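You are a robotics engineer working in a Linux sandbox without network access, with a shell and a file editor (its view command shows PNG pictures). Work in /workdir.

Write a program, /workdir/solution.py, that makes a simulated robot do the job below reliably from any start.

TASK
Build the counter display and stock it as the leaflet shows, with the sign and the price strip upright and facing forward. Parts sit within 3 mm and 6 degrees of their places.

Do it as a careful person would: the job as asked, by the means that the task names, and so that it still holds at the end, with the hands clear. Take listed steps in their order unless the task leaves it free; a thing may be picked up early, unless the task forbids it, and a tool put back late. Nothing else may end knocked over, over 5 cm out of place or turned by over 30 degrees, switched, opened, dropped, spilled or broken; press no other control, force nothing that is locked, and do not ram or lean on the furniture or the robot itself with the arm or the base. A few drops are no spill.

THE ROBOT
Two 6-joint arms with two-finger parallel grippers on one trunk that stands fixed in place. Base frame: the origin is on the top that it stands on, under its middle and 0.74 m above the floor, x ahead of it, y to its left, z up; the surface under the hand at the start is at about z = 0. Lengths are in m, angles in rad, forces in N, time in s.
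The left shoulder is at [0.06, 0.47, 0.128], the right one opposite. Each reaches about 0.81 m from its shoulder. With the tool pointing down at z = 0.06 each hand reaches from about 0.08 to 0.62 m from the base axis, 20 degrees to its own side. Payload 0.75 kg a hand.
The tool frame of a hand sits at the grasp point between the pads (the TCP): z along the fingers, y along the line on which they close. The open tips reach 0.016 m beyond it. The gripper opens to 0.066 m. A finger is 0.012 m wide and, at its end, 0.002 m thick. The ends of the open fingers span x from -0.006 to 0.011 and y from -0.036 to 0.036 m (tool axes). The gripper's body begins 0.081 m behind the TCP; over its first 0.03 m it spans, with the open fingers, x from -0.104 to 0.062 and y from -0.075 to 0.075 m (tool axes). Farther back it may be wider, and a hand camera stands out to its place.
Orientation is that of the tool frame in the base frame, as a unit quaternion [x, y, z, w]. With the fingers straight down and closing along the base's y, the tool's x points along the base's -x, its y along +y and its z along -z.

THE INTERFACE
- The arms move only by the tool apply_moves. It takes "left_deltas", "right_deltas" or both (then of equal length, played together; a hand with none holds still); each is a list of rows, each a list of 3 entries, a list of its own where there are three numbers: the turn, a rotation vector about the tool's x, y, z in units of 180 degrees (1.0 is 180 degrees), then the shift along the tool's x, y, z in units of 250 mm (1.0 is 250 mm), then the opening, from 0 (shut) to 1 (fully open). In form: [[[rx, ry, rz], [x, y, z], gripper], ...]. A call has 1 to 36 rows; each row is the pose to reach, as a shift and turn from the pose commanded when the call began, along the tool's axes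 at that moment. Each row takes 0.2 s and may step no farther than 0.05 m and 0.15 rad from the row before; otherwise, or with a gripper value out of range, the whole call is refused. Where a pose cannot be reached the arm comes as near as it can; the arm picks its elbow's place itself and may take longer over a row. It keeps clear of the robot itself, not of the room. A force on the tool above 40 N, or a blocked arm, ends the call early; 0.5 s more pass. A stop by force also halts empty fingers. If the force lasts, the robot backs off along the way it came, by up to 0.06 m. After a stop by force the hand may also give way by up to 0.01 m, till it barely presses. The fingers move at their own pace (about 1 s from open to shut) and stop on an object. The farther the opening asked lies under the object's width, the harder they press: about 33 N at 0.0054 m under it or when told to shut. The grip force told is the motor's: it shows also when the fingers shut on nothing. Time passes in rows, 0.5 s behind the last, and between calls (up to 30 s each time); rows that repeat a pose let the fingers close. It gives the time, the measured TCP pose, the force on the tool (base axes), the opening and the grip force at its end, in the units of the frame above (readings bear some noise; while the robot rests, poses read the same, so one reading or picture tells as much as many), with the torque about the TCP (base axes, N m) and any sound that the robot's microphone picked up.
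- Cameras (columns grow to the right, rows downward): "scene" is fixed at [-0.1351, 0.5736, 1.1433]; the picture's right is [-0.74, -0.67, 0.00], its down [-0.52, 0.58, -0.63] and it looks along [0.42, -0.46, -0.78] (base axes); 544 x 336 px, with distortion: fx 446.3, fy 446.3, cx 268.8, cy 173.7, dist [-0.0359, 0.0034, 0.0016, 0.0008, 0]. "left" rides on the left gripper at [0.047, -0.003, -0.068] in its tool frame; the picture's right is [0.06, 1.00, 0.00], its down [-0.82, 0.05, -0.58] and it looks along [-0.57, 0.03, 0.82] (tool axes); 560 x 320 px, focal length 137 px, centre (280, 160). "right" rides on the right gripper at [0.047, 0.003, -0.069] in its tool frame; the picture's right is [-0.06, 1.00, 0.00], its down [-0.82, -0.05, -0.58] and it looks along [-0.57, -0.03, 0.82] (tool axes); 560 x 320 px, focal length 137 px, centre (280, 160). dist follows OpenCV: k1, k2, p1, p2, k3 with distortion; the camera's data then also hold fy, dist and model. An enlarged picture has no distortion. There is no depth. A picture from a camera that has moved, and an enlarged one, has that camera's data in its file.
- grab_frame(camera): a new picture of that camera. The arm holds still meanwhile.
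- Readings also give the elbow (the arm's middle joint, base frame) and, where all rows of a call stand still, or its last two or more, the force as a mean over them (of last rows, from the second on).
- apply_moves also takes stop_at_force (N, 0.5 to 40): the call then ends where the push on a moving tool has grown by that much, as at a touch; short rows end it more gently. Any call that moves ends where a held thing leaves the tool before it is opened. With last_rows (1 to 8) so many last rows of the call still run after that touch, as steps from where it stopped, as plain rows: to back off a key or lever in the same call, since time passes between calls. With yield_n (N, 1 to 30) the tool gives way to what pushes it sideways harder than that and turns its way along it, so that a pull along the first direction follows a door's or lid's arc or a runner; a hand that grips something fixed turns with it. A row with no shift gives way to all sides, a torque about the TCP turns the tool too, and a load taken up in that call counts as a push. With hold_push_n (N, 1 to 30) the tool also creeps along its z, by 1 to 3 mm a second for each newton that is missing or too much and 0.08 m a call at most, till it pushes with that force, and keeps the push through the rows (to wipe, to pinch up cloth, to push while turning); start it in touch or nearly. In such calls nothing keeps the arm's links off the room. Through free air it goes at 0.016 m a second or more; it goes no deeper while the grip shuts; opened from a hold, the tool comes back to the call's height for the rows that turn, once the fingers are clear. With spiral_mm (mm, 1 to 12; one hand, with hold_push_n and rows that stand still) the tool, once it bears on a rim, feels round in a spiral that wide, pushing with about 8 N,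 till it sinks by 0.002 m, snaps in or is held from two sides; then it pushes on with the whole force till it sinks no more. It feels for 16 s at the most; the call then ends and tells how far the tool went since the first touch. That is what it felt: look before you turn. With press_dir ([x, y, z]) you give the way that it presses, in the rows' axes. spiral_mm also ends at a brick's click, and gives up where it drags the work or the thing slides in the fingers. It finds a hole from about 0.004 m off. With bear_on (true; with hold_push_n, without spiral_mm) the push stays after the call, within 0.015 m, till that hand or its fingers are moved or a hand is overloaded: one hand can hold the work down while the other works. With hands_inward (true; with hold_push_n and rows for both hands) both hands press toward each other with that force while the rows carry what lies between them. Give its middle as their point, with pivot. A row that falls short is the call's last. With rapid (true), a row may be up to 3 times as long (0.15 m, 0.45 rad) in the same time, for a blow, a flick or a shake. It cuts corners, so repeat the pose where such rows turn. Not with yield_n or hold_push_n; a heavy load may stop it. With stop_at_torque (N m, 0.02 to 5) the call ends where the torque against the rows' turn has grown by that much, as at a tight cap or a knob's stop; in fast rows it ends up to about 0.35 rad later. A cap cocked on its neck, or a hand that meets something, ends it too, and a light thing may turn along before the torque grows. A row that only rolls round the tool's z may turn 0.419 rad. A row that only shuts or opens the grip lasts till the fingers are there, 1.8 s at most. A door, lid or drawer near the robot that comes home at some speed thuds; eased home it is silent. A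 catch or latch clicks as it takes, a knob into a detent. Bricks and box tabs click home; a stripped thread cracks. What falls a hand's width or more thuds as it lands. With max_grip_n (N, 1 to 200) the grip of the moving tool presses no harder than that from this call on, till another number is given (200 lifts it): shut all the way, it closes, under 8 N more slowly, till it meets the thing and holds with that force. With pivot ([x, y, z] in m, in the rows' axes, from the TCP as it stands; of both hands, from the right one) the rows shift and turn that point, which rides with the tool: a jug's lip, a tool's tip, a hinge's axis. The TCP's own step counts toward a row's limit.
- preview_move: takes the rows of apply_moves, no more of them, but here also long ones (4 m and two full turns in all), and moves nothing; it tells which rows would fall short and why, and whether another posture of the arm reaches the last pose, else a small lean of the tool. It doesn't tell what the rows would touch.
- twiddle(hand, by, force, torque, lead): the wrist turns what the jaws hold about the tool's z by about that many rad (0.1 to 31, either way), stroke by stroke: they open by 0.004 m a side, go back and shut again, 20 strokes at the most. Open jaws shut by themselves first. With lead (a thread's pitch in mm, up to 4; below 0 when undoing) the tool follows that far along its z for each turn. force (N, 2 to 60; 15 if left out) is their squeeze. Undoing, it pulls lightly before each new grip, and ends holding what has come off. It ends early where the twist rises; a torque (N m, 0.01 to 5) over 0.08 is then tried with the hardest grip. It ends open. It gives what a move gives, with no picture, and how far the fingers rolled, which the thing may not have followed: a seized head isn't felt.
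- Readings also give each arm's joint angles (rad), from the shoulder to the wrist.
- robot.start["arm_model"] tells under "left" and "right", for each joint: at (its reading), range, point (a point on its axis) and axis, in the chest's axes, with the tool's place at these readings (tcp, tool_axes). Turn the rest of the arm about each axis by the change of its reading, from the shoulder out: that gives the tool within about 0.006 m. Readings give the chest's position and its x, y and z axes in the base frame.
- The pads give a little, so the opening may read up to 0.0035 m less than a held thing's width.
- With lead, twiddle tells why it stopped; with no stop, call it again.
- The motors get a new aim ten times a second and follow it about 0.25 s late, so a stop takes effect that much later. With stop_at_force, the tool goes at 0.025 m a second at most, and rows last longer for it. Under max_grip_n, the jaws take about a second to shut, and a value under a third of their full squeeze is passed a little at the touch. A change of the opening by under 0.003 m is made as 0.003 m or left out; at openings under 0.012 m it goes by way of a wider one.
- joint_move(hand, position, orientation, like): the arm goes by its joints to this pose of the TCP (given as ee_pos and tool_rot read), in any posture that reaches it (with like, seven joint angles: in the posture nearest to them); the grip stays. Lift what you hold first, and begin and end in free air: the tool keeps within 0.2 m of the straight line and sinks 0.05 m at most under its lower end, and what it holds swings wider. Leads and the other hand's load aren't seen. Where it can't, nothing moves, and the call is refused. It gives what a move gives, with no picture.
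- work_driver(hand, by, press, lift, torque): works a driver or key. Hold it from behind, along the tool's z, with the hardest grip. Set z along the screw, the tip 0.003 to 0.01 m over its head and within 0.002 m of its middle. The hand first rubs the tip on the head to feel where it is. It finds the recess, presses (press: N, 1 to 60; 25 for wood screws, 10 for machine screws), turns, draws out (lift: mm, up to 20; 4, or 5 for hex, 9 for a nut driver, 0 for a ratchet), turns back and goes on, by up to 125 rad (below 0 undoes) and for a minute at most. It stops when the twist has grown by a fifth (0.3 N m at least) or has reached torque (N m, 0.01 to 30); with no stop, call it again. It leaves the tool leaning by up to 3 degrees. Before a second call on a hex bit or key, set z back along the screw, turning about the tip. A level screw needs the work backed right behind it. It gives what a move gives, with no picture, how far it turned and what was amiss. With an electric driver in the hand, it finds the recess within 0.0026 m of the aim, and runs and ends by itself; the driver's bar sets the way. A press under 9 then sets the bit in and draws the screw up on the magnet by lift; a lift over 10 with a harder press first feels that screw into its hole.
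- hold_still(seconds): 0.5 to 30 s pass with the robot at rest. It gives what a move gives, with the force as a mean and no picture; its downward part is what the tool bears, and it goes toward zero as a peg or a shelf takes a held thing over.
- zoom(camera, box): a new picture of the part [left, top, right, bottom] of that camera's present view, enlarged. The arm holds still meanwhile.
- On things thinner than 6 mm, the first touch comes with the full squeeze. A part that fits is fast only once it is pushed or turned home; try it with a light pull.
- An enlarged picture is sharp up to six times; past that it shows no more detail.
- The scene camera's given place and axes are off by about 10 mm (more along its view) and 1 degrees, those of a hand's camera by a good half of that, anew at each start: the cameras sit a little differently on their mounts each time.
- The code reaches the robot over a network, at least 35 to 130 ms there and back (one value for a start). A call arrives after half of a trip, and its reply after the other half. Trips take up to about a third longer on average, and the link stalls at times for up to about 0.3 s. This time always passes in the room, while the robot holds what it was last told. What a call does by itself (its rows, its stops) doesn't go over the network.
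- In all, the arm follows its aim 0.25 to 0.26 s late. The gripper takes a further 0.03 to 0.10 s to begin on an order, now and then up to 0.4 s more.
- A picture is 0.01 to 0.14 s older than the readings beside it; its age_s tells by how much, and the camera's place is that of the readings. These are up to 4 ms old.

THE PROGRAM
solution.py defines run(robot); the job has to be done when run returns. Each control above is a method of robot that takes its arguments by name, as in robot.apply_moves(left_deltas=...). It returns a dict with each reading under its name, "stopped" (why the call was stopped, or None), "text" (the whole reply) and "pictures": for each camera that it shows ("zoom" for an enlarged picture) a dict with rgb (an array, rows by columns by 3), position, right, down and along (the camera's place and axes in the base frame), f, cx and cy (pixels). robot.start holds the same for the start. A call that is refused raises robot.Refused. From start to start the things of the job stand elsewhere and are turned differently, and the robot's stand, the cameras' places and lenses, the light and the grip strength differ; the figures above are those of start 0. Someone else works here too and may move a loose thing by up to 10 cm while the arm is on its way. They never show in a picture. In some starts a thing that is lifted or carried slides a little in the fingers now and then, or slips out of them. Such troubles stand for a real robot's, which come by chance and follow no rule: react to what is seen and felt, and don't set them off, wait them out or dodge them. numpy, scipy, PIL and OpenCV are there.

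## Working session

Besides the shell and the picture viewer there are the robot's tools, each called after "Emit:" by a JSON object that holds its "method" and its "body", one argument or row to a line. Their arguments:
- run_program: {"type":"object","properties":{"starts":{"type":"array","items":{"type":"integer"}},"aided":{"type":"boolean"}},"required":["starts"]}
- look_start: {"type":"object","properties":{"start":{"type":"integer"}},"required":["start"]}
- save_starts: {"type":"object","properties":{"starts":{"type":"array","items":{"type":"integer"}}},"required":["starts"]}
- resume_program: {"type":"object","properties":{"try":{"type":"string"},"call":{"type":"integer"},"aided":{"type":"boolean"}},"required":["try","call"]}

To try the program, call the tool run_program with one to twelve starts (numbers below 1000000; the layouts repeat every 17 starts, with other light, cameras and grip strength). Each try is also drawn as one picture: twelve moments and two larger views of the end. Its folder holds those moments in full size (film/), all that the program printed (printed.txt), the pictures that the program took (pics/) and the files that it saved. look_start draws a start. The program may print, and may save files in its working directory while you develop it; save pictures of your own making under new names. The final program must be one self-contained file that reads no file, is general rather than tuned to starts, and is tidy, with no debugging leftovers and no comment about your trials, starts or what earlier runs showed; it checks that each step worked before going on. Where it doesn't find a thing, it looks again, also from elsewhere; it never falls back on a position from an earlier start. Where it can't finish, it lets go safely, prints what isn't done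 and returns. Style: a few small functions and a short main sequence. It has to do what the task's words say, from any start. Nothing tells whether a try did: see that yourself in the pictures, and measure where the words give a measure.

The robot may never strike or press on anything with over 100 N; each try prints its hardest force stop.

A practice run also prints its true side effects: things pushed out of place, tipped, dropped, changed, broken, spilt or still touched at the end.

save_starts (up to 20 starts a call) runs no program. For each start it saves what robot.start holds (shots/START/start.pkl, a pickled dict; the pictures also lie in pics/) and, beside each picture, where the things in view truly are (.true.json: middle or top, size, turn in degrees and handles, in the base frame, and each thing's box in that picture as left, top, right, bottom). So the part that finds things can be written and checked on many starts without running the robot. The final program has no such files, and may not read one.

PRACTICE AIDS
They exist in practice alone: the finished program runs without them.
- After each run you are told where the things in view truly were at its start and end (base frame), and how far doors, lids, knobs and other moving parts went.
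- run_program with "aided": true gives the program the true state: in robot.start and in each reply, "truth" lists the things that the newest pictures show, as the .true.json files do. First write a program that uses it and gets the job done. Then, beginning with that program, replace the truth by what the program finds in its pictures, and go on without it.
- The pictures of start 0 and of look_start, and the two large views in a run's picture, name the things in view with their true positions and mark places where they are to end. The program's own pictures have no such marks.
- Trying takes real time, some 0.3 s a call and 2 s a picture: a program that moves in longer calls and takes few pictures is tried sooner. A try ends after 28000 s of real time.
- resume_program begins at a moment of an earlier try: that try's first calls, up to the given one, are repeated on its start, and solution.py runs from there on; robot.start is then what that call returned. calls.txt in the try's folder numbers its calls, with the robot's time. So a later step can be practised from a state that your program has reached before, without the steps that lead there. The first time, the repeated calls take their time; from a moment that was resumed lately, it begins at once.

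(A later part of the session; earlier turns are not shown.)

```bash
cd /workdir && wc -l src/*.py && cat src/1_geometry.py src/2_shapes.py
```

```text
   66 src/1_geometry.py
  107 src/2_shapes.py
  219 src/3_vision.py
  214 src/4_arm.py
   76 src/5_things.py
  300 src/6_cell.py
  374 src/7_job.py
   56 src/dev.py
   16 src/exp1.py
   12 src/exp2.py
   19 src/exp_pole.py
   21 src/exp_self.py
 1480 total
"""Builds and stocks the counter display with two arms."""
import contextlib
import functools
import itertools
from collections import namedtuple

import cv2
import numpy as np
from numpy.linalg import inv, norm
from scipy.optimize import least_squares
from scipy.spatial import ConvexHull
from scipy.spatial.distance import cdist
from scipy.spatial.transform import Rotation

MM, DEG = 1e-3, np.pi / 180
RANDOM = np.random.default_rng(0)


class Trouble(Exception):
    """A step did not work."""


# ---------------------------------------------------------------- poses (4 x 4 matrices)

def pose(place=(0, 0, 0), turn=np.eye(3)):
    T = np.eye(4)
    T[:3, :3], T[:3, 3] = turn, place
    return T


def apply(T, points):
    return np.asarray(points, float) @ T[:3, :3].T + T[:3, 3]


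def twist(x):
    return pose(x[:3], cv2.Rodrigues(np.array(x[3:], float))[0])


def untwist(T):
    return np.r_[T[:3, 3], Rotation.from_matrix(T[:3, :3]).as_rotvec()]


def rx(a):
    return np.array([[1, 0, 0], [0, np.cos(a), -np.sin(a)], [0, np.sin(a), np.cos(a)]])


def ry(a):
    return np.array([[np.cos(a), 0, np.sin(a)], [0, 1, 0], [-np.sin(a), 0, np.cos(a)]])


def rz(a):
    return np.array([[np.cos(a), -np.sin(a), 0], [np.sin(a), np.cos(a), 0], [0, 0, 1]])


def lean(azimuth, tilt, roll=0):
    """Tool axes whose fingers point `tilt` degrees off straight down, toward `azimuth`."""
    return rz(azimuth * DEG) @ ry(np.pi - tilt * DEG) @ rz(roll * DEG)


def raised(T, height):
    return pose((0, 0, height)) @ T


def spread(shift, turn):
    """Standard deviations of a pose, from mm and degrees."""
    return np.r_[np.ones(3) * shift * MM, np.ones(3) * turn * DEG]


# ---------------------------------------------------------------- shapes of the things (mm)

def box(x0, x1, y0, y1, z0, z1, colour=None, hollow=False):
    ring = [(x0, y0), (x1, y0), (x1, y1), (x0, y1)]
    return [(*p, z0) for p in ring], [(*p, z1) for p in ring], colour, hollow


def drum(r0, r1, z0, z1, colour=None, hollow=False, y=0):
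    angles = np.arange(28) * np.pi / 14
    low, high = ([(r * np.cos(a), y + r * np.sin(a), z) for a in angles] for r, z in ((r0, z0), (r1, z1)))
    return low, high, colour, hollow


class Shape:
    """Convex parts of one colour each, and points with tangents along their edges. Probes are weighted points just
    inside and (below 0) just outside of the edges. The origin is the middle of the foot."""

    def __init__(self, *parts, pitch=4):
        self.parts, self.probes, points, tangents, pairs = [], [], [], [], []
        for low, high, colour, hollow in parts:
            corners = np.array([low, high]) * MM
            planes = np.unique(ConvexHull(np.vstack(corners)).equations.round(6), axis=0)
            self.parts.append((planes, colour, hollow))
            rings = [(ring, np.roll(ring, 1, 0)) for ring in corners]
            broad = np.ptp(np.vstack(corners), axis=0) > 6.5 * MM
            for a, b in itertools.chain(*(zip(*ends) for ends in (rings[1:] if hollow else [corners, *rings]))):
                count = max(1, round(norm(b - a) / (pitch * MM)))
                points += [a + (b - a) * (k + 0.5) / count for k in range(count)]
                tangents += [(b - a) / norm(b - a)] * count
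                if colour not in (None, 'bottle') and broad[2] and not hollow:
                    outward = planes[np.abs(planes @ [*points[-1], 1]) < 1e-5, :3].sum(0) * broad
                    pairs += [(p - 2 * MM * outward, p + 6 * MM * outward, tangents[-1], colour) for p in points[-count:]]
        self.points, self.tangents = np.array(points), np.array(tangents)
        self.centre = (self.points.min(0) + self.points.max(0)) / 2
        self.radius = norm(self.points - self.centre, axis=1).max() + 3 * MM
        pairs = [pair for pair in pairs if all((planes @ [*pair[1], 1]).max() > 0 for planes, _, _ in self.parts)]
        pairs = pairs[::len(pairs) // 90 + 1]
        for inside, outside, tangent, colour in pairs:
            weight = sum((tangent @ pair[2]) ** 2 for pair in pairs) ** -0.5
            self.probes += [(inside, colour, weight), (outside, colour, -weight)]


WELLS = (75, 25, -25, -75)


def board_shape(colour, well):
    return Shape(box(-24, 24, -121, 121, 0, 14, colour),
                 *[box(-11, 11, y - 3.6, y + 3.6, 1, 14.05, colour, True) for y in (-105, 105)],
                 *[drum(well, well, 5, 14.05, colour, True, y) for y in WELLS])


def jar_shape(colour):
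    return Shape(drum(17, 18, 0, 3.7, 'white'), drum(18, 18, 3.7, 20.7, colour), drum(18, 18, 20.7, 22.4, 'white'),
                 drum(18, 18, 22.4, 33.7, colour), pitch=2.5)


def leaflet_shape():
    """A board that leans back from its front edge, known by five of its drawings: their colour, middle (across and
    up the board), half length, half height and slant."""
    foot, top = ([(x, -214, z), (193, -214, z), (193, 214, z), (x, 214, z)] for x, z in ((-6, 0), (147, 265)))
    shape = Shape((foot, top, None, False), pitch=50)
    for colour, across, up, length, height, slant in (
            ('green', 152, 82, 45, 11, 0), ('green', 56, 213, 33, 6, 0.2), ('blue', 58, 104, 32, 8, 0.2),
            ('blue', 158, 227, 31, 12, 0.2), ('brown', -150, 195, 38, 13, 0.2)):
        for u, v in itertools.product((-1.25, -0.8, -0.4, 0, 0.4, 0.8, 1.25), (-1.7, -0.5, 0.5, 1.7)):
            point = ry(30 * DEG) @ [0, -across - u * length, up + v * height - slant * u * length]
            shape.probes += [(point * MM, colour, 1 if max(abs(u), abs(v)) < 1 else -0.7)] * (min(abs(u), abs(v)) < 1)
    return shape


PLINTH = Shape(box(-76, 76, -125, 125, 0, 20, 'brown'), box(-66.55, -61.45, -91, 91, 6, 20.05, 'brown', True),
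               *[box(-30.6, 60.6, y - 3.6, y + 3.6, 6, 20.05, 'brown', True) for y in (-105, 105)])
SIDE = Shape(*[box(x0, x1, -3, 3, z0, z1, 'wood') for x0, x1, z0, z1 in (
    (-45, 45, 0, 20), (-65, 57, 14, 36), (-50, -30, 30, 49), (-15, 57, 30, 76), (0, 20, 70, 89),
    (36, 57, 70, 104), (36, 43.5, 100, 144), (48.5, 57, 100, 144))], pitch=3)
SIGN = Shape(box(-2, 2, -115, 115, 0, 85, 'blue'), box(2, 2.02, -115, 115, 0, 85, 'wood', True))
STRIP = Shape(box(-2, 2, -90, 90, 0, 36, 'yellow'), box(2, 2.02, -90, 90, 0, 36, 'wood', True), pitch=3)
SPRAY = Shape(drum(12.5, 15, 0, 2.7, 'bottle'), drum(15, 15, 2.7, 15.3, 'bottle'), drum(15, 15, 15.3, 24.5, 'blue'),
              drum(15, 15, 24.5, 33.3, 'bottle'), drum(15, 13.4, 33.3, 36.8, 'bottle'),
              drum(13.4, 7, 36.8, 42, 'bottle'), drum(10.1, 10.1, 43.5, 56.8, 'lime'),
              drum(8, 8, 56.8, 77.7, 'lime'), pitch=2.5)
LEAFLET = leaflet_shape()
RACK = Shape(box(-110, 160, -135, 135, 0, 18), pitch=50)
POLE = Shape(drum(65, 65, 0, 70), drum(45, 45, 0, 900), pitch=1000)
ARM_BASE = Shape(drum(108, 108, 0, 25), pitch=1000)
NEIGHBOURS = Shape(box(-80, 500, 550, 900, 0, 150), box(-200, 500, -1000, -630, 0, 150), pitch=2000)
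UNSEEN = Shape(box(-700, 700, -900, 900, 0, 85), box(-85, 135, 160, 410, 0, 155), pitch=2000)


class Body:
    """Something with a pose, which may ride on another body or in a hand."""

    def __init__(self, T, shape=None, parent=None):
        self.shape = shape
        self.put(T, parent)

    @property
    def T(self):
        return self.local if self.parent is None else self.parent.T @ self.local

    def put(self, T, parent=None):
        self.parent, self.local = parent, T if parent is None else inv(parent.T) @ T

    def points(self, step=1):
        return apply(self.T, self.shape.points[::step])
```

```bash
cd /workdir && cat src/3_vision.py
```

```text
# ---------------------------------------------------------------- seeing

# hue (degrees) and its spread, least and most chroma, in white-balanced log colour
COLOURS = {'brown': (-39, 11, 0.2, 0.62), 'wood': (-60, 11, 0.18, 0.75), 'blue': (133, 18, 0.3, 9),
           'yellow': (-82, 11, 0.42, 9), 'green': (-141, 9, 0.4, 9), 'lime': (-131, 8, 0.45, 9),
           'orange': (-50, 11, 0.58, 9), 'red': (-3, 15, 0.5, 9), 'teal': (177, 15, 0.35, 9),
           'purple': (62, 18, 0.35, 9), 'bottle': (-17, 18, 0.07, 0.45)}
FRAME = np.array([560, 320])


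def soft(x):
    return 0.5 + 0.5 * np.tanh(x)


def log_colour(rgb):
    r, g, b = np.moveaxis(np.log(cv2.GaussianBlur(rgb.astype(np.float32), (0, 0), 0.6) + 4), -1, 0)
    return np.stack([r - g, b - g, (r + g + b) / 3], -1)


def table_colour(rgb):
    pixels = log_colour(rgb).reshape(-1, 3)
    grey = pixels[(norm(pixels[:, :2], axis=1) < 0.25) & (pixels[:, 2] > 4.3)]
    return np.median(grey[grey[:, 2] > np.percentile(grey[:, 2], 30)], 0)


def sample(image, uv):
    u, v = np.moveaxis((uv - 0.5).astype(np.float32), -1, 0)
    return cv2.remap(image, u, v, cv2.INTER_LINEAR, borderMode=cv2.BORDER_REPLICATE)


def cast(bodies, camera, rays):
    """Where rays first meet the bodies: the depth, the colour, and whether that is a top face."""
    depth, colours, top = np.full(len(rays), np.inf), np.full(len(rays), '', object), np.zeros(len(rays), bool)
    for body in bodies:
        A = inv(body.T) @ camera
        eye, ways = A[:3, 3], rays @ A[:3, :3].T
        near = np.flatnonzero(norm(np.cross(body.shape.centre - eye, ways), axis=1) < body.shape.radius * norm(ways, axis=1))
        for planes, colour, hollow in body.shape.parts if len(near) else ():
            rate = ways[near] @ planes[:, :3].T + 1e-12
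            t = -(planes[:, :3] @ eye + planes[:, 3]) / rate
            entries = np.where(rate < 0, t, 0)
            entry = entries.max(1)
            hit = (entry > 0) & (entry < np.where(rate < 0, np.inf, t).min(1)) & (entry < depth[near])
            depth[near[hit]], colours[near[hit]] = entry[hit], colour
            top[near[hit]] = (planes[entries[hit].argmax(1), 2] > 0.9) & (not hollow)
    return depth, colours, top


def hidden(eye, points, balls):
    """Which points lie behind one of the balls (x, y, z, radius)."""
    length = norm(points - eye, axis=1, keepdims=True)
    to = balls[:, :3] - eye
    along = (points - eye) / length @ to.T
    return (((to ** 2).sum(1) - along ** 2 < (balls[:, 3] + 1.5 * MM) ** 2) & (along > 0) & (along < length)).any(1)


class View:
    """A picture, its camera (a body) and the balls that stand for the robot's parts in it."""

    def __init__(self, picture, camera, white, balls):
        self.rgb, self.camera, self.white, self.balls = picture['rgb'], camera, white, balls
        self.f, self.centre = picture['f'], np.array([picture['cx'], picture['cy']])
        self.maps = {}

    def likeness(self, colour):
        """How much each pixel looks like that colour, from 0 to 1. 'light' gives the log brightness instead, and
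        'clear' whether the robot is out of the way."""
        if colour not in self.maps:
            a, b, light = np.moveaxis(log_colour(self.rgb) - self.white, -1, 0)
            chroma = np.hypot(a, b)
            if colour == 'light':
                like = light
            elif colour == 'clear':
                pixels = np.moveaxis(np.mgrid[2:FRAME[1]:4, 2:FRAME[0]:4][::-1], 0, -1)
                ends = apply(self.camera.T, np.insert((pixels - self.centre) / self.f, 2, 1, -1))
                free = ~hidden(self.camera.T[:3, 3], ends.reshape(-1, 3), self.balls)
                like = cv2.resize(free.reshape(ends.shape[:2]) * 1.0, FRAME)
            elif colour == 'white':
                like = soft((0.13 - chroma) / 0.04) * np.clip((light + 0.9) / 0.6, 0, 1) * (0.5 + 0.5 * soft(light / 0.12))
            elif colour == 'pale':
                grey = soft((0.13 - chroma) / 0.04) * soft((light + 0.5) / 0.1)
                around = cv2.blur(grey * light, (61, 61)) / (cv2.blur(grey, (61, 61)) + 1e-3)
                like = grey * soft((light - around - 0.12) / 0.05)
            else:
                hue, width, least, most = COLOURS[colour]
                off = (np.arctan2(b, a) / DEG - hue + 180) % 360 - 180
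                like = soft((chroma / least - 1) * 4) * soft((1 - chroma / most) * 8) / (1 + (off / width) ** 4)
                like *= soft((-0.6 - light) / 0.2) if colour == 'bottle' else soft((light + 2.3) / 0.3)
            self.maps[colour] = like.astype(np.float32)
        return self.maps[colour]

    def project(self, points):
        """Pixels, depths and whether they are in the picture."""
        seen = apply(inv(self.camera.T), points)
        uv = self.centre + self.f * seen[..., :2] / np.maximum(seen[..., 2:], 1e-3)
        return uv, seen[..., 2], (seen[..., 2] > 0.02) & (uv > 3).all(-1) & (uv < FRAME - 3).all(-1)

    def shows(self, points, bodies):
        """Which of the points neither the robot nor the bodies hide."""
        _, depth, shown = self.project(points)
        nearest = cast(bodies, self.camera.T, apply(inv(self.camera.T), points) / depth[:, None])[0]
        return shown & (nearest > depth - 3 * MM) & ~hidden(self.camera.T[:3, 3], points, self.balls)

    def outline(self, body, bodies):
        """The body's edge points that should show, with their normals and what lies to either side."""
        points = apply(body.T, body.shape.points)
        uv, depth, shown = self.project(points)
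        along = self.project(points + 1e-4 * body.shape.tangents @ body.T[:3, :3].T)[0] - uv
        shown &= norm(along, axis=1) > 0.25e-4 * self.f / np.maximum(depth, 1e-3)
        index = np.flatnonzero(shown)
        index = index[~hidden(self.camera.T[:3, 3], points[index], self.balls)]
        uv, depth, along = uv[index], depth[index], along[index]
        normal = along[:, ::-1] * [-1, 1] / norm(along, axis=1, keepdims=True)
        beside = np.vstack([uv + step * normal for step in (-0.05, 0.05, -2, 2)])
        rays = np.c_[(beside - self.centre) / self.f, np.ones(len(beside))]
        far, colour, top = (x.reshape(4, -1) for x in cast(bodies, self.camera.T, rays))
        keep = (np.abs(np.minimum(far[0], far[1]) - depth) < 0.7 * MM) & ((colour[0] != colour[1]) | (top[0] != top[1]))
        keep &= (colour[:2] == colour[2:]).all(0) & (top[:2] == top[2:]).all(0) & (colour[:2] != None).all(0)
        return index[keep], uv[keep], normal[keep], colour[:2, keep], top[0, keep]

    def edges(self, body, bodies, reach):
        """Seeks each expected edge point within reach (m): which were sought, which found, their pixels and normals."""
        index, uv, normal, colour, top = self.outline(body, bodies)
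        if not len(index):
            return index, index, uv, normal
        reach = np.clip(reach * self.f / np.median(self.project(apply(body.T, body.shape.points[index]))[1]), 1.5, 60)
        steps = np.arange(-reach - 3, reach + 3.01, 0.5)
        grid = uv[:, None] + steps[:, None] * normal[:, None]
        rgb = self.rgb.astype(np.float32)
        profile = sum(sample(rgb, grid + k * normal[:, None, ::-1] * [1, -1]) for k in (-1, 0, 1)) / 3
        slope = norm(profile[:, 3:-1] + profile[:, 4:] - profile[:, 1:-3] - profile[:, :-4], axis=-1)[:, 2:-2] / 2
        side = sample(self.likeness('light'), grid) * ((colour[0] == colour[1]) * np.where(top, 3, -3))[:, None]
        for name in set(colour.ravel()) - {''}:
            side += sample(self.likeness(name), grid) * (1.0 * (colour[0] == name) - (colour[1] == name))[:, None]
        change = np.minimum(side[:, :-10] - side[:, 10:], 1)
        before, here, after, steps = slope[:, :-2], slope[:, 1:-1], slope[:, 2:], steps[5:-5]
        score = ((here >= before) & (here > after) & (here > 4) & (change > 0.2)) * change * np.sqrt(here)
        score *= np.exp(-(steps / reach) ** 2)
        rows = np.flatnonzero(score.max(1) > 0)
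        best = rows, score[rows].argmax(1)
        offset = steps[best[1]] + 0.25 * (before - after)[best] / (before - 2 * here + after)[best]
        return index, index[rows], uv[rows] + offset[:, None] * normal[rows], normal[rows]


def share_found(shape, expected, found):
    """The share of the expected edge points that was found, among those that fix the worst-fixed axis."""
    overall = (len(found) + 4) / (len(expected) + 8)
    telling = 1 - shape.tangents ** 2
    return ((telling[found].sum(0) + 10 * overall) / (telling[expected].sum(0) + 10)).min()


def fit(views, free, sought, bodies, reaches=(6, 4, 2.5, 1.5, 1)):
    """Moves the free bodies and cameras (each with its spread) till the edges of the sought bodies lie on those
    in the pictures. Gives the share of each sought body's edges that was found, and the covariance."""
    block = {body: slice(6 * k, 6 * k + 6) for k, body in enumerate(free)}
    prior = np.diag(1 / np.concatenate(list(free.values())) ** 2)
    moved = np.zeros(len(prior))
    for reach in reaches:
        matches = [(view, body, *view.edges(body, bodies, reach * MM)) for view in views for body in sought]
        for _ in range(4):
            H, g, tally = prior.copy(), prior @ moved, {body: ([], []) for body in sought}
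            for view, body, expected, found, pixels, normal in matches:
                points = apply(body.T, body.shape.points[found])
                uv, depth, _ = view.project(points)
                miss = ((uv - pixels) * normal).sum(1)
                pull = np.c_[normal * view.f, -((uv - view.centre) * normal).sum(1)] / depth[:, None] @ view.camera.T[:3, :3].T
                J = np.zeros((len(miss), len(prior)))
                for owner, sign in ((view.camera, -1), (body, 1), (body.parent, 1)):
                    if owner in block:
                        own = sign * pull @ owner.T[:3, :3]
                        J[:, block[owner]] = np.c_[own, np.cross(apply(inv(owner.T), points), own)]
                scale = np.maximum(0.6, reach * MM * view.f / depth / 3)
                weight = 1 / (scale * (1 + (miss / scale) ** 2)) ** 2
                H, g = H + J.T @ (weight[:, None] * J), g + J.T @ (weight * miss)
                tally[body][0].extend(expected)
                tally[body][1].extend(found[np.abs(miss) < 1.3 * scale])
            step = -np.linalg.solve(H, g)
            moved += step
            for body in free:
                body.local = body.local @ twist(step[block[body]])
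    return {body: share_found(body.shape, *tally[body]) for body in sought}, inv(H)


CELL, BACKWARD = 4 * MM, cv2.INTER_LINEAR | cv2.WARP_INVERSE_MAP
TABLE = np.stack(np.meshgrid(np.arange(-0.06, 0.74, CELL), np.arange(-0.7, 0.62, CELL), 0, indexing='ij'), -1)[:, :, 0]


def evidence(views, colour, height):
    """How much the views, taken together, show that colour at that height over each cell of the table."""
    total, weight = 0, 0.3
    grid = np.array([[0, CELL, TABLE[0, 0, 0]], [CELL, 0, TABLE[0, 0, 1]], [0, 0, height], [0, 0, 1]])
    rows, columns = np.ogrid[:TABLE.shape[0], :TABLE.shape[1]]
    for view in views:
        lens = np.c_[np.diag([view.f, view.f, 0])[:, :2], [*view.centre - 0.5, 1]]
        H = lens @ (inv(view.camera.T) @ grid)[:3]
        like, clear = (cv2.warpPerspective(view.likeness(name), H, TABLE.shape[1::-1], flags=BACKWARD)
                       for name in (colour.replace('white', 'pale'), 'clear'))
        depth = (H[2, 0] * columns + H[2, 1] * rows + H[2, 2]).astype(np.float32)
        trust = clear * (depth > 0.02) * (0.3 / np.maximum(depth, 0.2))
        total, weight = total + trust * like, weight + trust
    return total / weight


def search(shape, rests, views):
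    """Poses on the table at which the pictures show the shape's colours, the likeliest first, with their scores."""
    layer = functools.cache(lambda colour, level: evidence(views, colour, level * CELL))
    scores = np.zeros((len(rests), *TABLE.shape[:2]), np.float32)
    for score, rest in zip(scores, rests):
        for point, colour, weight in shape.probes:
            x, y, z = np.round(apply(rest, point) / CELL).astype(int)
            score += np.float32(weight) * np.roll(layer(colour, max(z, 0)), (-x, -y), (0, 1))
    best, found = scores.max(0) * 2 / sum(abs(weight) for _, _, weight in shape.probes), []
    for _ in range(8):
        cell = np.unravel_index(best.argmax(), best.shape)
        found.append((pose(TABLE[cell]) @ rests[scores[:, cell[0], cell[1]].argmax()], best[cell]))
        best[norm(TABLE - TABLE[cell], axis=-1) < 0.018] = -1
    return found
```

```bash
cd /workdir && cat src/4_arm.py src/5_things.py
```

```text
# ---------------------------------------------------------------- the arms

UPPER_ARM, FOREARM, HAND, OPEN = np.array([0.05955, 0, 0.3]), 0.3, 0.1997, 0.066
LIMITS = np.array([[-1.12, -1.7, 0.48, -2.95, 0.35, -2.95], [1.328, 1.12, 2.95, 2.95, 2.08, 2.95]])
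ERRORS = np.r_[np.full(6, 0.03), spread(np.array([40, 40, 6]), np.array([0.6, 0.6, 4])), spread(np.array([7, 7, 12]), 0.6)]


def finger_balls():
    """Balls that fill one finger: x, y from its inner face, z, radius (mm)."""
    balls = []
    for z in (14.5, 11, 7, 2, -4, -11, -20, -31, -44, -60, -76):
        back = min(16 - z, 71)
        inner, outer, wide = 0.25 + 0.095 * back, 1.85 + 0.41 * back, 5 + 0.32 * back
        radius = max(1.2, (outer - inner) / 2)
        balls += [(2.7 - 0.04 * back + x, outer - radius, z, radius) for x in np.linspace(radius - wide, wide - radius, 4)]
    return np.array(balls) * MM


FINGER = finger_balls()
GRIPPER = MM * np.array([(x, y, -106, 31) for x in (-18, 10) for y in (-54, -18, 18, 54)] + [
    (52, 0, -86, 24), (30, 0, -112, 28), (-96, 0, -123, 42), (-58, 0, -123, 36), (0, 0, -150, 48), (0, 0, -190, 48)])


def hand_balls(T, width):
    fingers = [(FINGER + [0, width / 2, 0, 0]) * [1, sign, 1, 1] for sign in (1, -1)]
    balls = np.vstack([*fingers, GRIPPER])
    return np.c_[apply(T, balls[:, :3]), balls[:, 3]]


def from_shoulder(q, sign=1):
    """The tool's pose in this posture, with the shoulder as the origin."""
    swing = rz(sign * q[0])
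    forearm = swing @ ry(q[1] + q[2])
    R = forearm @ rz(sign * q[3]) @ ry(q[4]) @ rz(sign * q[5])
    return pose(swing @ ry(q[1]) @ UPPER_ARM + FOREARM * forearm[:, 2] + HAND * R[:, 2], R)


def cramped(q):
    """By how much the hand comes too near to its own arm's foot or upper arm."""
    if q[2] < 2.2:
        return -1
    hand = hand_balls(from_shoulder(np.r_[0, q[1:]]), OPEN)
    to_foot = norm(np.maximum(0, np.c_[norm(hand[:, :2], axis=1) - 0.086, hand[:, 2] + 0.057]), axis=1)
    to_arm = cdist(hand[:, :3], np.outer(np.linspace(0, 0.13, 5), ry(q[1])[:, 2])).min(1)
    return (hand[:, 3] + np.maximum(0.038 - to_foot, 0.064 - to_arm)).max()


def allowed(q, slack=0):
    return (q > LIMITS[0] - slack).all() and (q < LIMITS[1] + slack).all() and cramped(q) < 0.2 * slack


def camera_pose(picture):
    U, _, V = np.linalg.svd(np.stack([picture['right'], picture['down'], picture['along']], 1))
    return pose(picture['position'], U @ V)


class Arm:
    """One arm: its geometry with the errors found by calibration, and moves that allow for the joints' friction."""

    def __init__(self, robot, name):
        self.robot, self.name, self.sign = robot, name, 1 if name == 'right' else -1
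        model, picture = robot.start['arm_model'][name], robot.start['pictures'][name]
        self.shoulder = np.array(model['point'][1]) + [0, 0, robot.start['chest position'][2]]
        self.mount = inv(self.forward(np.delete(model['at'], 2))) @ camera_pose(picture)
        self.white, self.focal = table_colour(picture['rgb'][:160]), picture['f']
        self.lag = np.array([[-2, 2, -2, -3, -2, -2], [2, 38, 13, 4, 4, 4]]) * 1e-3
        self.sightings, self.opening, self.in_step, self.base = [], OPEN, False, Body(None)
        self.set_errors(np.zeros(18))
        self.read(robot.start)
        self.aim = self.q.copy()

    def set_errors(self, errors):
        self.errors, self.offsets = errors, errors[:6]
        self.base.local, self.eye = twist(errors[6:12]), self.mount @ twist(errors[12:])

    def forward(self, q):
        return pose(self.shoulder) @ from_shoulder(q, self.sign)

    def tool(self, q):
        return self.base.T @ self.forward(q + self.offsets)

    @property
    def T(self):
        return self.tool(self.q)

    def joints(self, T):
        """The joint readings at which the tool truly has this pose; the elbow straightens if it is too far."""
        T = inv(self.base.T) @ T
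        wrist, upper = T[:3, 3] - HAND * T[:3, 2] - self.shoulder, norm(UPPER_ARM)
        swing, crook = np.arctan2(wrist[1], wrist[0]), np.arctan2(UPPER_ARM[0], UPPER_ARM[2])
        bend = np.arccos(np.clip((wrist @ wrist - upper ** 2 - FOREARM ** 2) / (2 * upper * FOREARM), -1, 1))
        lift = np.arctan2(norm(wrist[:2]), wrist[2]) - np.arctan2(FOREARM * np.sin(bend), upper + FOREARM * np.cos(bend))
        M = (rz(swing) @ ry(lift + bend)).T @ T[:3, :3]
        return np.array([self.sign * swing, lift - crook, bend + crook, self.sign * np.arctan2(M[1, 2], M[0, 2]),
                         np.arccos(np.clip(M[2, 2], -1, 1)), self.sign * np.arctan2(M[2, 1], -M[2, 0])]) - self.offsets

    def balls(self, q, width):
        T = self.tool(q)
        shoulder, elbow = apply(self.base.T, [self.shoulder, self.shoulder + rz(self.sign * q[0]) @ ry(q[1]) @ UPPER_ARM])
        links = np.vstack([np.linspace(T[:3, 3] - HAND * T[:3, 2], elbow, 7), np.linspace(elbow, shoulder, 6)[1:4]])
        return np.vstack([hand_balls(T, width), np.c_[links, np.full(len(links), 0.048)]])

    def refined(self, q, T, turn_error):
        """The rounded joint readings, made finer by a tool pose that was read with them."""
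        def gap(q):
            return untwist(inv(T) @ self.forward(q)) / spread(0.1, turn_error)
        J = np.stack([(gap(q + 1e-6 * e) - gap(q)) / 1e-6 for e in np.eye(6)], 1)
        return q - np.linalg.solve(J.T @ J + np.eye(6) / 5e-4 ** 2, J.T @ gap(q))

    def read(self, reply):
        T = pose(reply[self.name + '_ee_pos'], Rotation.from_quat(reply[self.name + '_tool_rot']).as_matrix())
        self.q = self.refined(np.delete(reply[self.name + '_joint angles'], 2), T, 0.06)
        self.width = reply[self.name + '_grip_width']

    def trail(self, q):
        """By how much the joints stay behind their aim, going up and going down; the shoulder's grows with the reach."""
        reach = norm((self.forward(q) @ [0, 0, -HAND / 2, 1])[:2] - self.shoulder[:2])
        return self.lag + np.outer([0.02, 0.075], np.eye(6)[1]) * (reach - 0.5)

    def get_in_step(self):
        """Makes the robot's commanded pose the one that is reckoned with here (in free air only)."""
        T = self.forward(self.aim)
        try:
            self.read(self.robot.joint_move(hand=self.name, position=T[:3, 3].tolist(), like=np.insert(self.aim, 2, 0).tolist(),
                                            orientation=Rotation.from_matrix(T[:3, :3]).as_quat().tolist()))
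            self.in_step = True
        except self.robot.Refused:
            pass

    def rows(self, a, b):
        x = untwist(inv(self.forward(a)) @ self.forward(b))
        return int(max(norm(x[:3]) / 0.044, norm(x[3:]) / 0.13)) + 1

    def send(self, aims):
        """Aims at these postures in turn, with more between them where a step would be too long."""
        aims = [q for a, b in zip([self.aim, *aims], aims) for q in np.linspace(a, b, self.rows(a, b) + 1)[1:]]
        for first in range(0, len(aims), 36):
            part, back = aims[first:first + 36], inv(self.forward(self.aim))
            steps = [untwist(back @ self.forward(q)) for q in part]
            rows = [[(x[3:] / np.pi).tolist(), (x[:3] / 0.25).tolist(), self.opening / OPEN] for x in steps]
            try:
                reply = self.robot.apply_moves(**{self.name + '_deltas': rows})
            except self.robot.Refused as refusal:
                raise Trouble(f'a move of the {self.name} arm was refused: {refusal}')
            self.read(reply)
            self.aim = part[-1]
            if reply['stopped'] or 'out of reach' in reply['text']:
                self.aim, self.in_step = self.q - self.trail(self.q).mean(0), False
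                print('!', [v for k, v in reply.items() if 'reach' in k], self.q, part[-1])  #dev
                raise Trouble(f'the {self.name} arm was stopped: {reply["stopped"] or "out of reach"}')

    def follow(self, path, free=True):
        """Goes through these joint readings, aiming past each by what the joints trail; learns that in free air."""
        aims, at, aim, way, run = [], self.q, self.aim, np.zeros(6), np.zeros(6)
        for q in path:
            moves, sign = np.abs(q - at) > 6e-4, np.sign(q - at)
            run = np.where(moves, run * (sign == way) + np.abs(q - at), run)
            aim = np.where(moves, q - np.where(sign > 0, *self.trail(q)), aim)
            at, way = np.where(moves, q, at), np.where(moves, sign, way)
            aims.append(aim)
        self.send(aims + aims[-1:])
        DEV.setdefault('moves', []).append(dict(arm=self.name, q=self.q, aim=self.aim, way=way, run=run, want=path[-1], path=np.array(path), free=free, held=self.opening == 0))  #dev
        for j in np.flatnonzero(run > 0.008) if free else ():
            back = int(way[j] < 0)
            self.lag[back, j] += (0.5 if j in (1, 2) else 0.2) * (self.q[j] - self.aim[j] - self.trail(self.q)[back, j])

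    def line(self, A, B, step=0.02):
        x = untwist(inv(A) @ B)
        count = int(max(norm(x[:3]) / step, norm(x[3:]) / 0.08)) + 1
        return [self.joints(A @ twist(x * (k + 1) / count)) for k in range(count)]

    def swing(self, a, b, step=0.028):
        """The straight way between two postures, in even steps of the tool."""
        share = np.linspace(0, 1, 13)
        tools = [self.forward(a + (b - a) * s) for s in share]
        moves = [untwist(inv(A) @ B) for A, B in zip(tools, tools[1:])]
        length = np.cumsum([0] + [max(norm(x[:3]) / step, norm(x[3:]) / 0.09, 1e-6) for x in moves])
        return [a + (b - a) * s for s in np.interp(np.linspace(0, length[-1], int(length[-1]) + 2)[1:], length, share)]

    def go(self, T, step=0.02, free=True):
        self.follow(self.line(self.T, T, step), free)

    def settle(self, T):
        for _ in range(3):
            if norm((self.T - T)[:3, 3]) > 1.3 * MM:
                self.go(T)

    def jaws(self, opening):
        self.opening = float(np.clip(opening, 0, OPEN))
        self.send([self.aim])

    def rise(self, height):
        way = self.line(self.T, raised(self.T, height), 0.01)
        path = list(itertools.takewhile(lambda q: allowed(q, 0.022), way))
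        if path:
            self.follow(path)

    def calibrate(self, camera, covariance):
        """Adds a sighting of the camera's pose, and fits the joints' offsets, the arm's base and the camera's mount
        to all of them but one that is far off."""
        def misses(errors):
            self.set_errors(errors)
            seen = [weight @ untwist(inv(self.tool(q) @ self.eye) @ T) for q, T, weight in self.sightings]
            return np.concatenate([errors / ERRORS, *seen])

        weight = np.linalg.cholesky(inv(covariance + np.diag(spread(0.4, 0.12) ** 2))).T
        self.sightings.append((self.q, camera, weight))
        solution = least_squares(misses, self.errors, x_scale=ERRORS, loss='soft_l1', f_scale=2)
        off = norm(misses(solution.x)[18:].reshape(-1, 6), axis=1)
        print('  off', off.round(1))  #dev
        if len(off) > 5 and off.max() > 12:
            del self.sightings[off.argmax()]


# ---------------------------------------------------------------- the parts and how to hold them

PINCH = np.array([2.7, 0, 10]) * MM
Grasp = namedtuple('Grasp', 'T width cost')


def pinches(width, points, azimuths, tilts, cost=0):
    """Grasps, in a thing's axes, that pinch it at one of the points (mm); the first point is the best."""
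    grasps = []
    for point, azimuth, tilt in itertools.product(np.array(points) * MM, azimuths, tilts):
        T = pose(point, lean(azimuth, tilt)) @ pose(-PINCH)
        awkward = 1.2 * (1 + T[2, 2]) + 0.3 * (tilt > 0) + 8 * norm(point - np.array(points[0]) * MM)
        grasps.append(Grasp(T, width * MM, cost + awkward))
    return grasps


def yaws(degrees):
    return [pose(turn=rz(a * DEG)) for a in degrees]


def resting(shape, degrees, turn=np.eye(3), level=0):
    """Poses in which the shape, so turned, rests at that level (mm) with its middle over the origin."""
    T = pose(turn=turn) @ pose(-shape.centre)
    return [yaw @ raised(T, level * MM - apply(T, shape.points)[:, 2].min()) for yaw in yaws(degrees)]


class Thing(Body):
    """A part of the display. Its seat is in the plinth's axes. It comes to it from `ahead` in front and sinks in by
    `depth`, the last `drop` by itself (all in mm). It may rest in each of the groups of poses; `alike` are the
    turns that leave it the same. A thing that `slides` is not centred by its seat."""

    def __init__(self, name, shape, seat, depth, grasps, rests, alike=(0,), supports=(), drop=0, ahead=0,
                 slides=False):
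        super().__init__(None, shape)
        self.name, self.seat, self.supports = name, pose(np.array(seat) * MM), supports
        self.depth, self.drop, self.ahead = depth * MM, drop * MM, ahead * MM
        self.slides = slides
        self.grasps, self.rests, self.alike, self.round = grasps, rests, yaws(alike), len(alike) > 2
        self.found, self.done, self.troubles = False, False, 0
        self.home = self.grip = None


def parts_of_display():
    """The parts in the order of the leaflet's steps."""
    tilts, all_round, square = range(-60, 61, 10), range(0, 360, 10), np.arange(-9, 10, 3)

    def side(name, y):
        grasps = pinches(6, [(8, 0, 60), (-3, 0, 50), (14, 0, 36), (-20, 0, 28)], (0, 180), range(-70, 71, 5))
        rests = [resting(SIDE, 90 + square, level=4)] + [resting(SIDE, range(0, 360, 6), rx(a * DEG)) for a in (90, -90)]
        return Thing(f'{name} side', SIDE, (15, y, 6), 14, grasps, rests)

    def board(colour, well, x, z):
        shape, grasps = board_shape(colour, well), pinches(48, [(0, 0, 10.5)], (90,), range(-40, 41, 5))
        grasps += pinches(52 - 2 * well, [(0, 0, 13)], (0,), range(-40, 41, 5), cost=2)
        rests = [resting(shape, range(0, 180, 3))]
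        return Thing(f'{colour} board', shape, (x, 0, z), 13, grasps, rests, (0, 180), sides, ahead=8)

    def plate(name, shape, seat, depth, points, **more):
        rests = [resting(shape, square, level=4), resting(shape, range(0, 180, 3), ry(90 * DEG))]
        return Thing(name, shape, seat, depth, pinches(4, points, (90, 270), tilts), rests, **more)

    def good(name, shape, seat, width, height, shelf, ahead):
        rests = [resting(shape, (0,)), resting(shape, all_round, ry(90 * DEG))]
        return Thing(name, shape, seat, 9, pinches(width, [(0, 0, height)], (0,), tilts), rests, all_round, [shelf], ahead=ahead)

    sides = [side('right', -105), side('left', 105)]
    white, green = board('white', 19, -25, 42), board('green', 16, 25, 82)
    return [*sides, white, green,
            plate('price strip', STRIP, (-64, 0, 6), 14, [(0, 0, 34), (0, 30, 34)], drop=7, ahead=3),
            plate('sign', SIGN, (61, 0, 110), 40, [(0, y, 76) for y in (0, 25, 50, 75)], supports=sides,
                  drop=2, slides=True),
            *[good('spray', SPRAY, (25, y, 87), 30, 28, green, 0) for y in WELLS],
            *[good(f'{colour} jar', jar_shape(colour), (-25, y, 47), 36, 25, white, 3)
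              for colour, y in zip(('red', 'orange', 'teal', 'purple'), WELLS)]]
```

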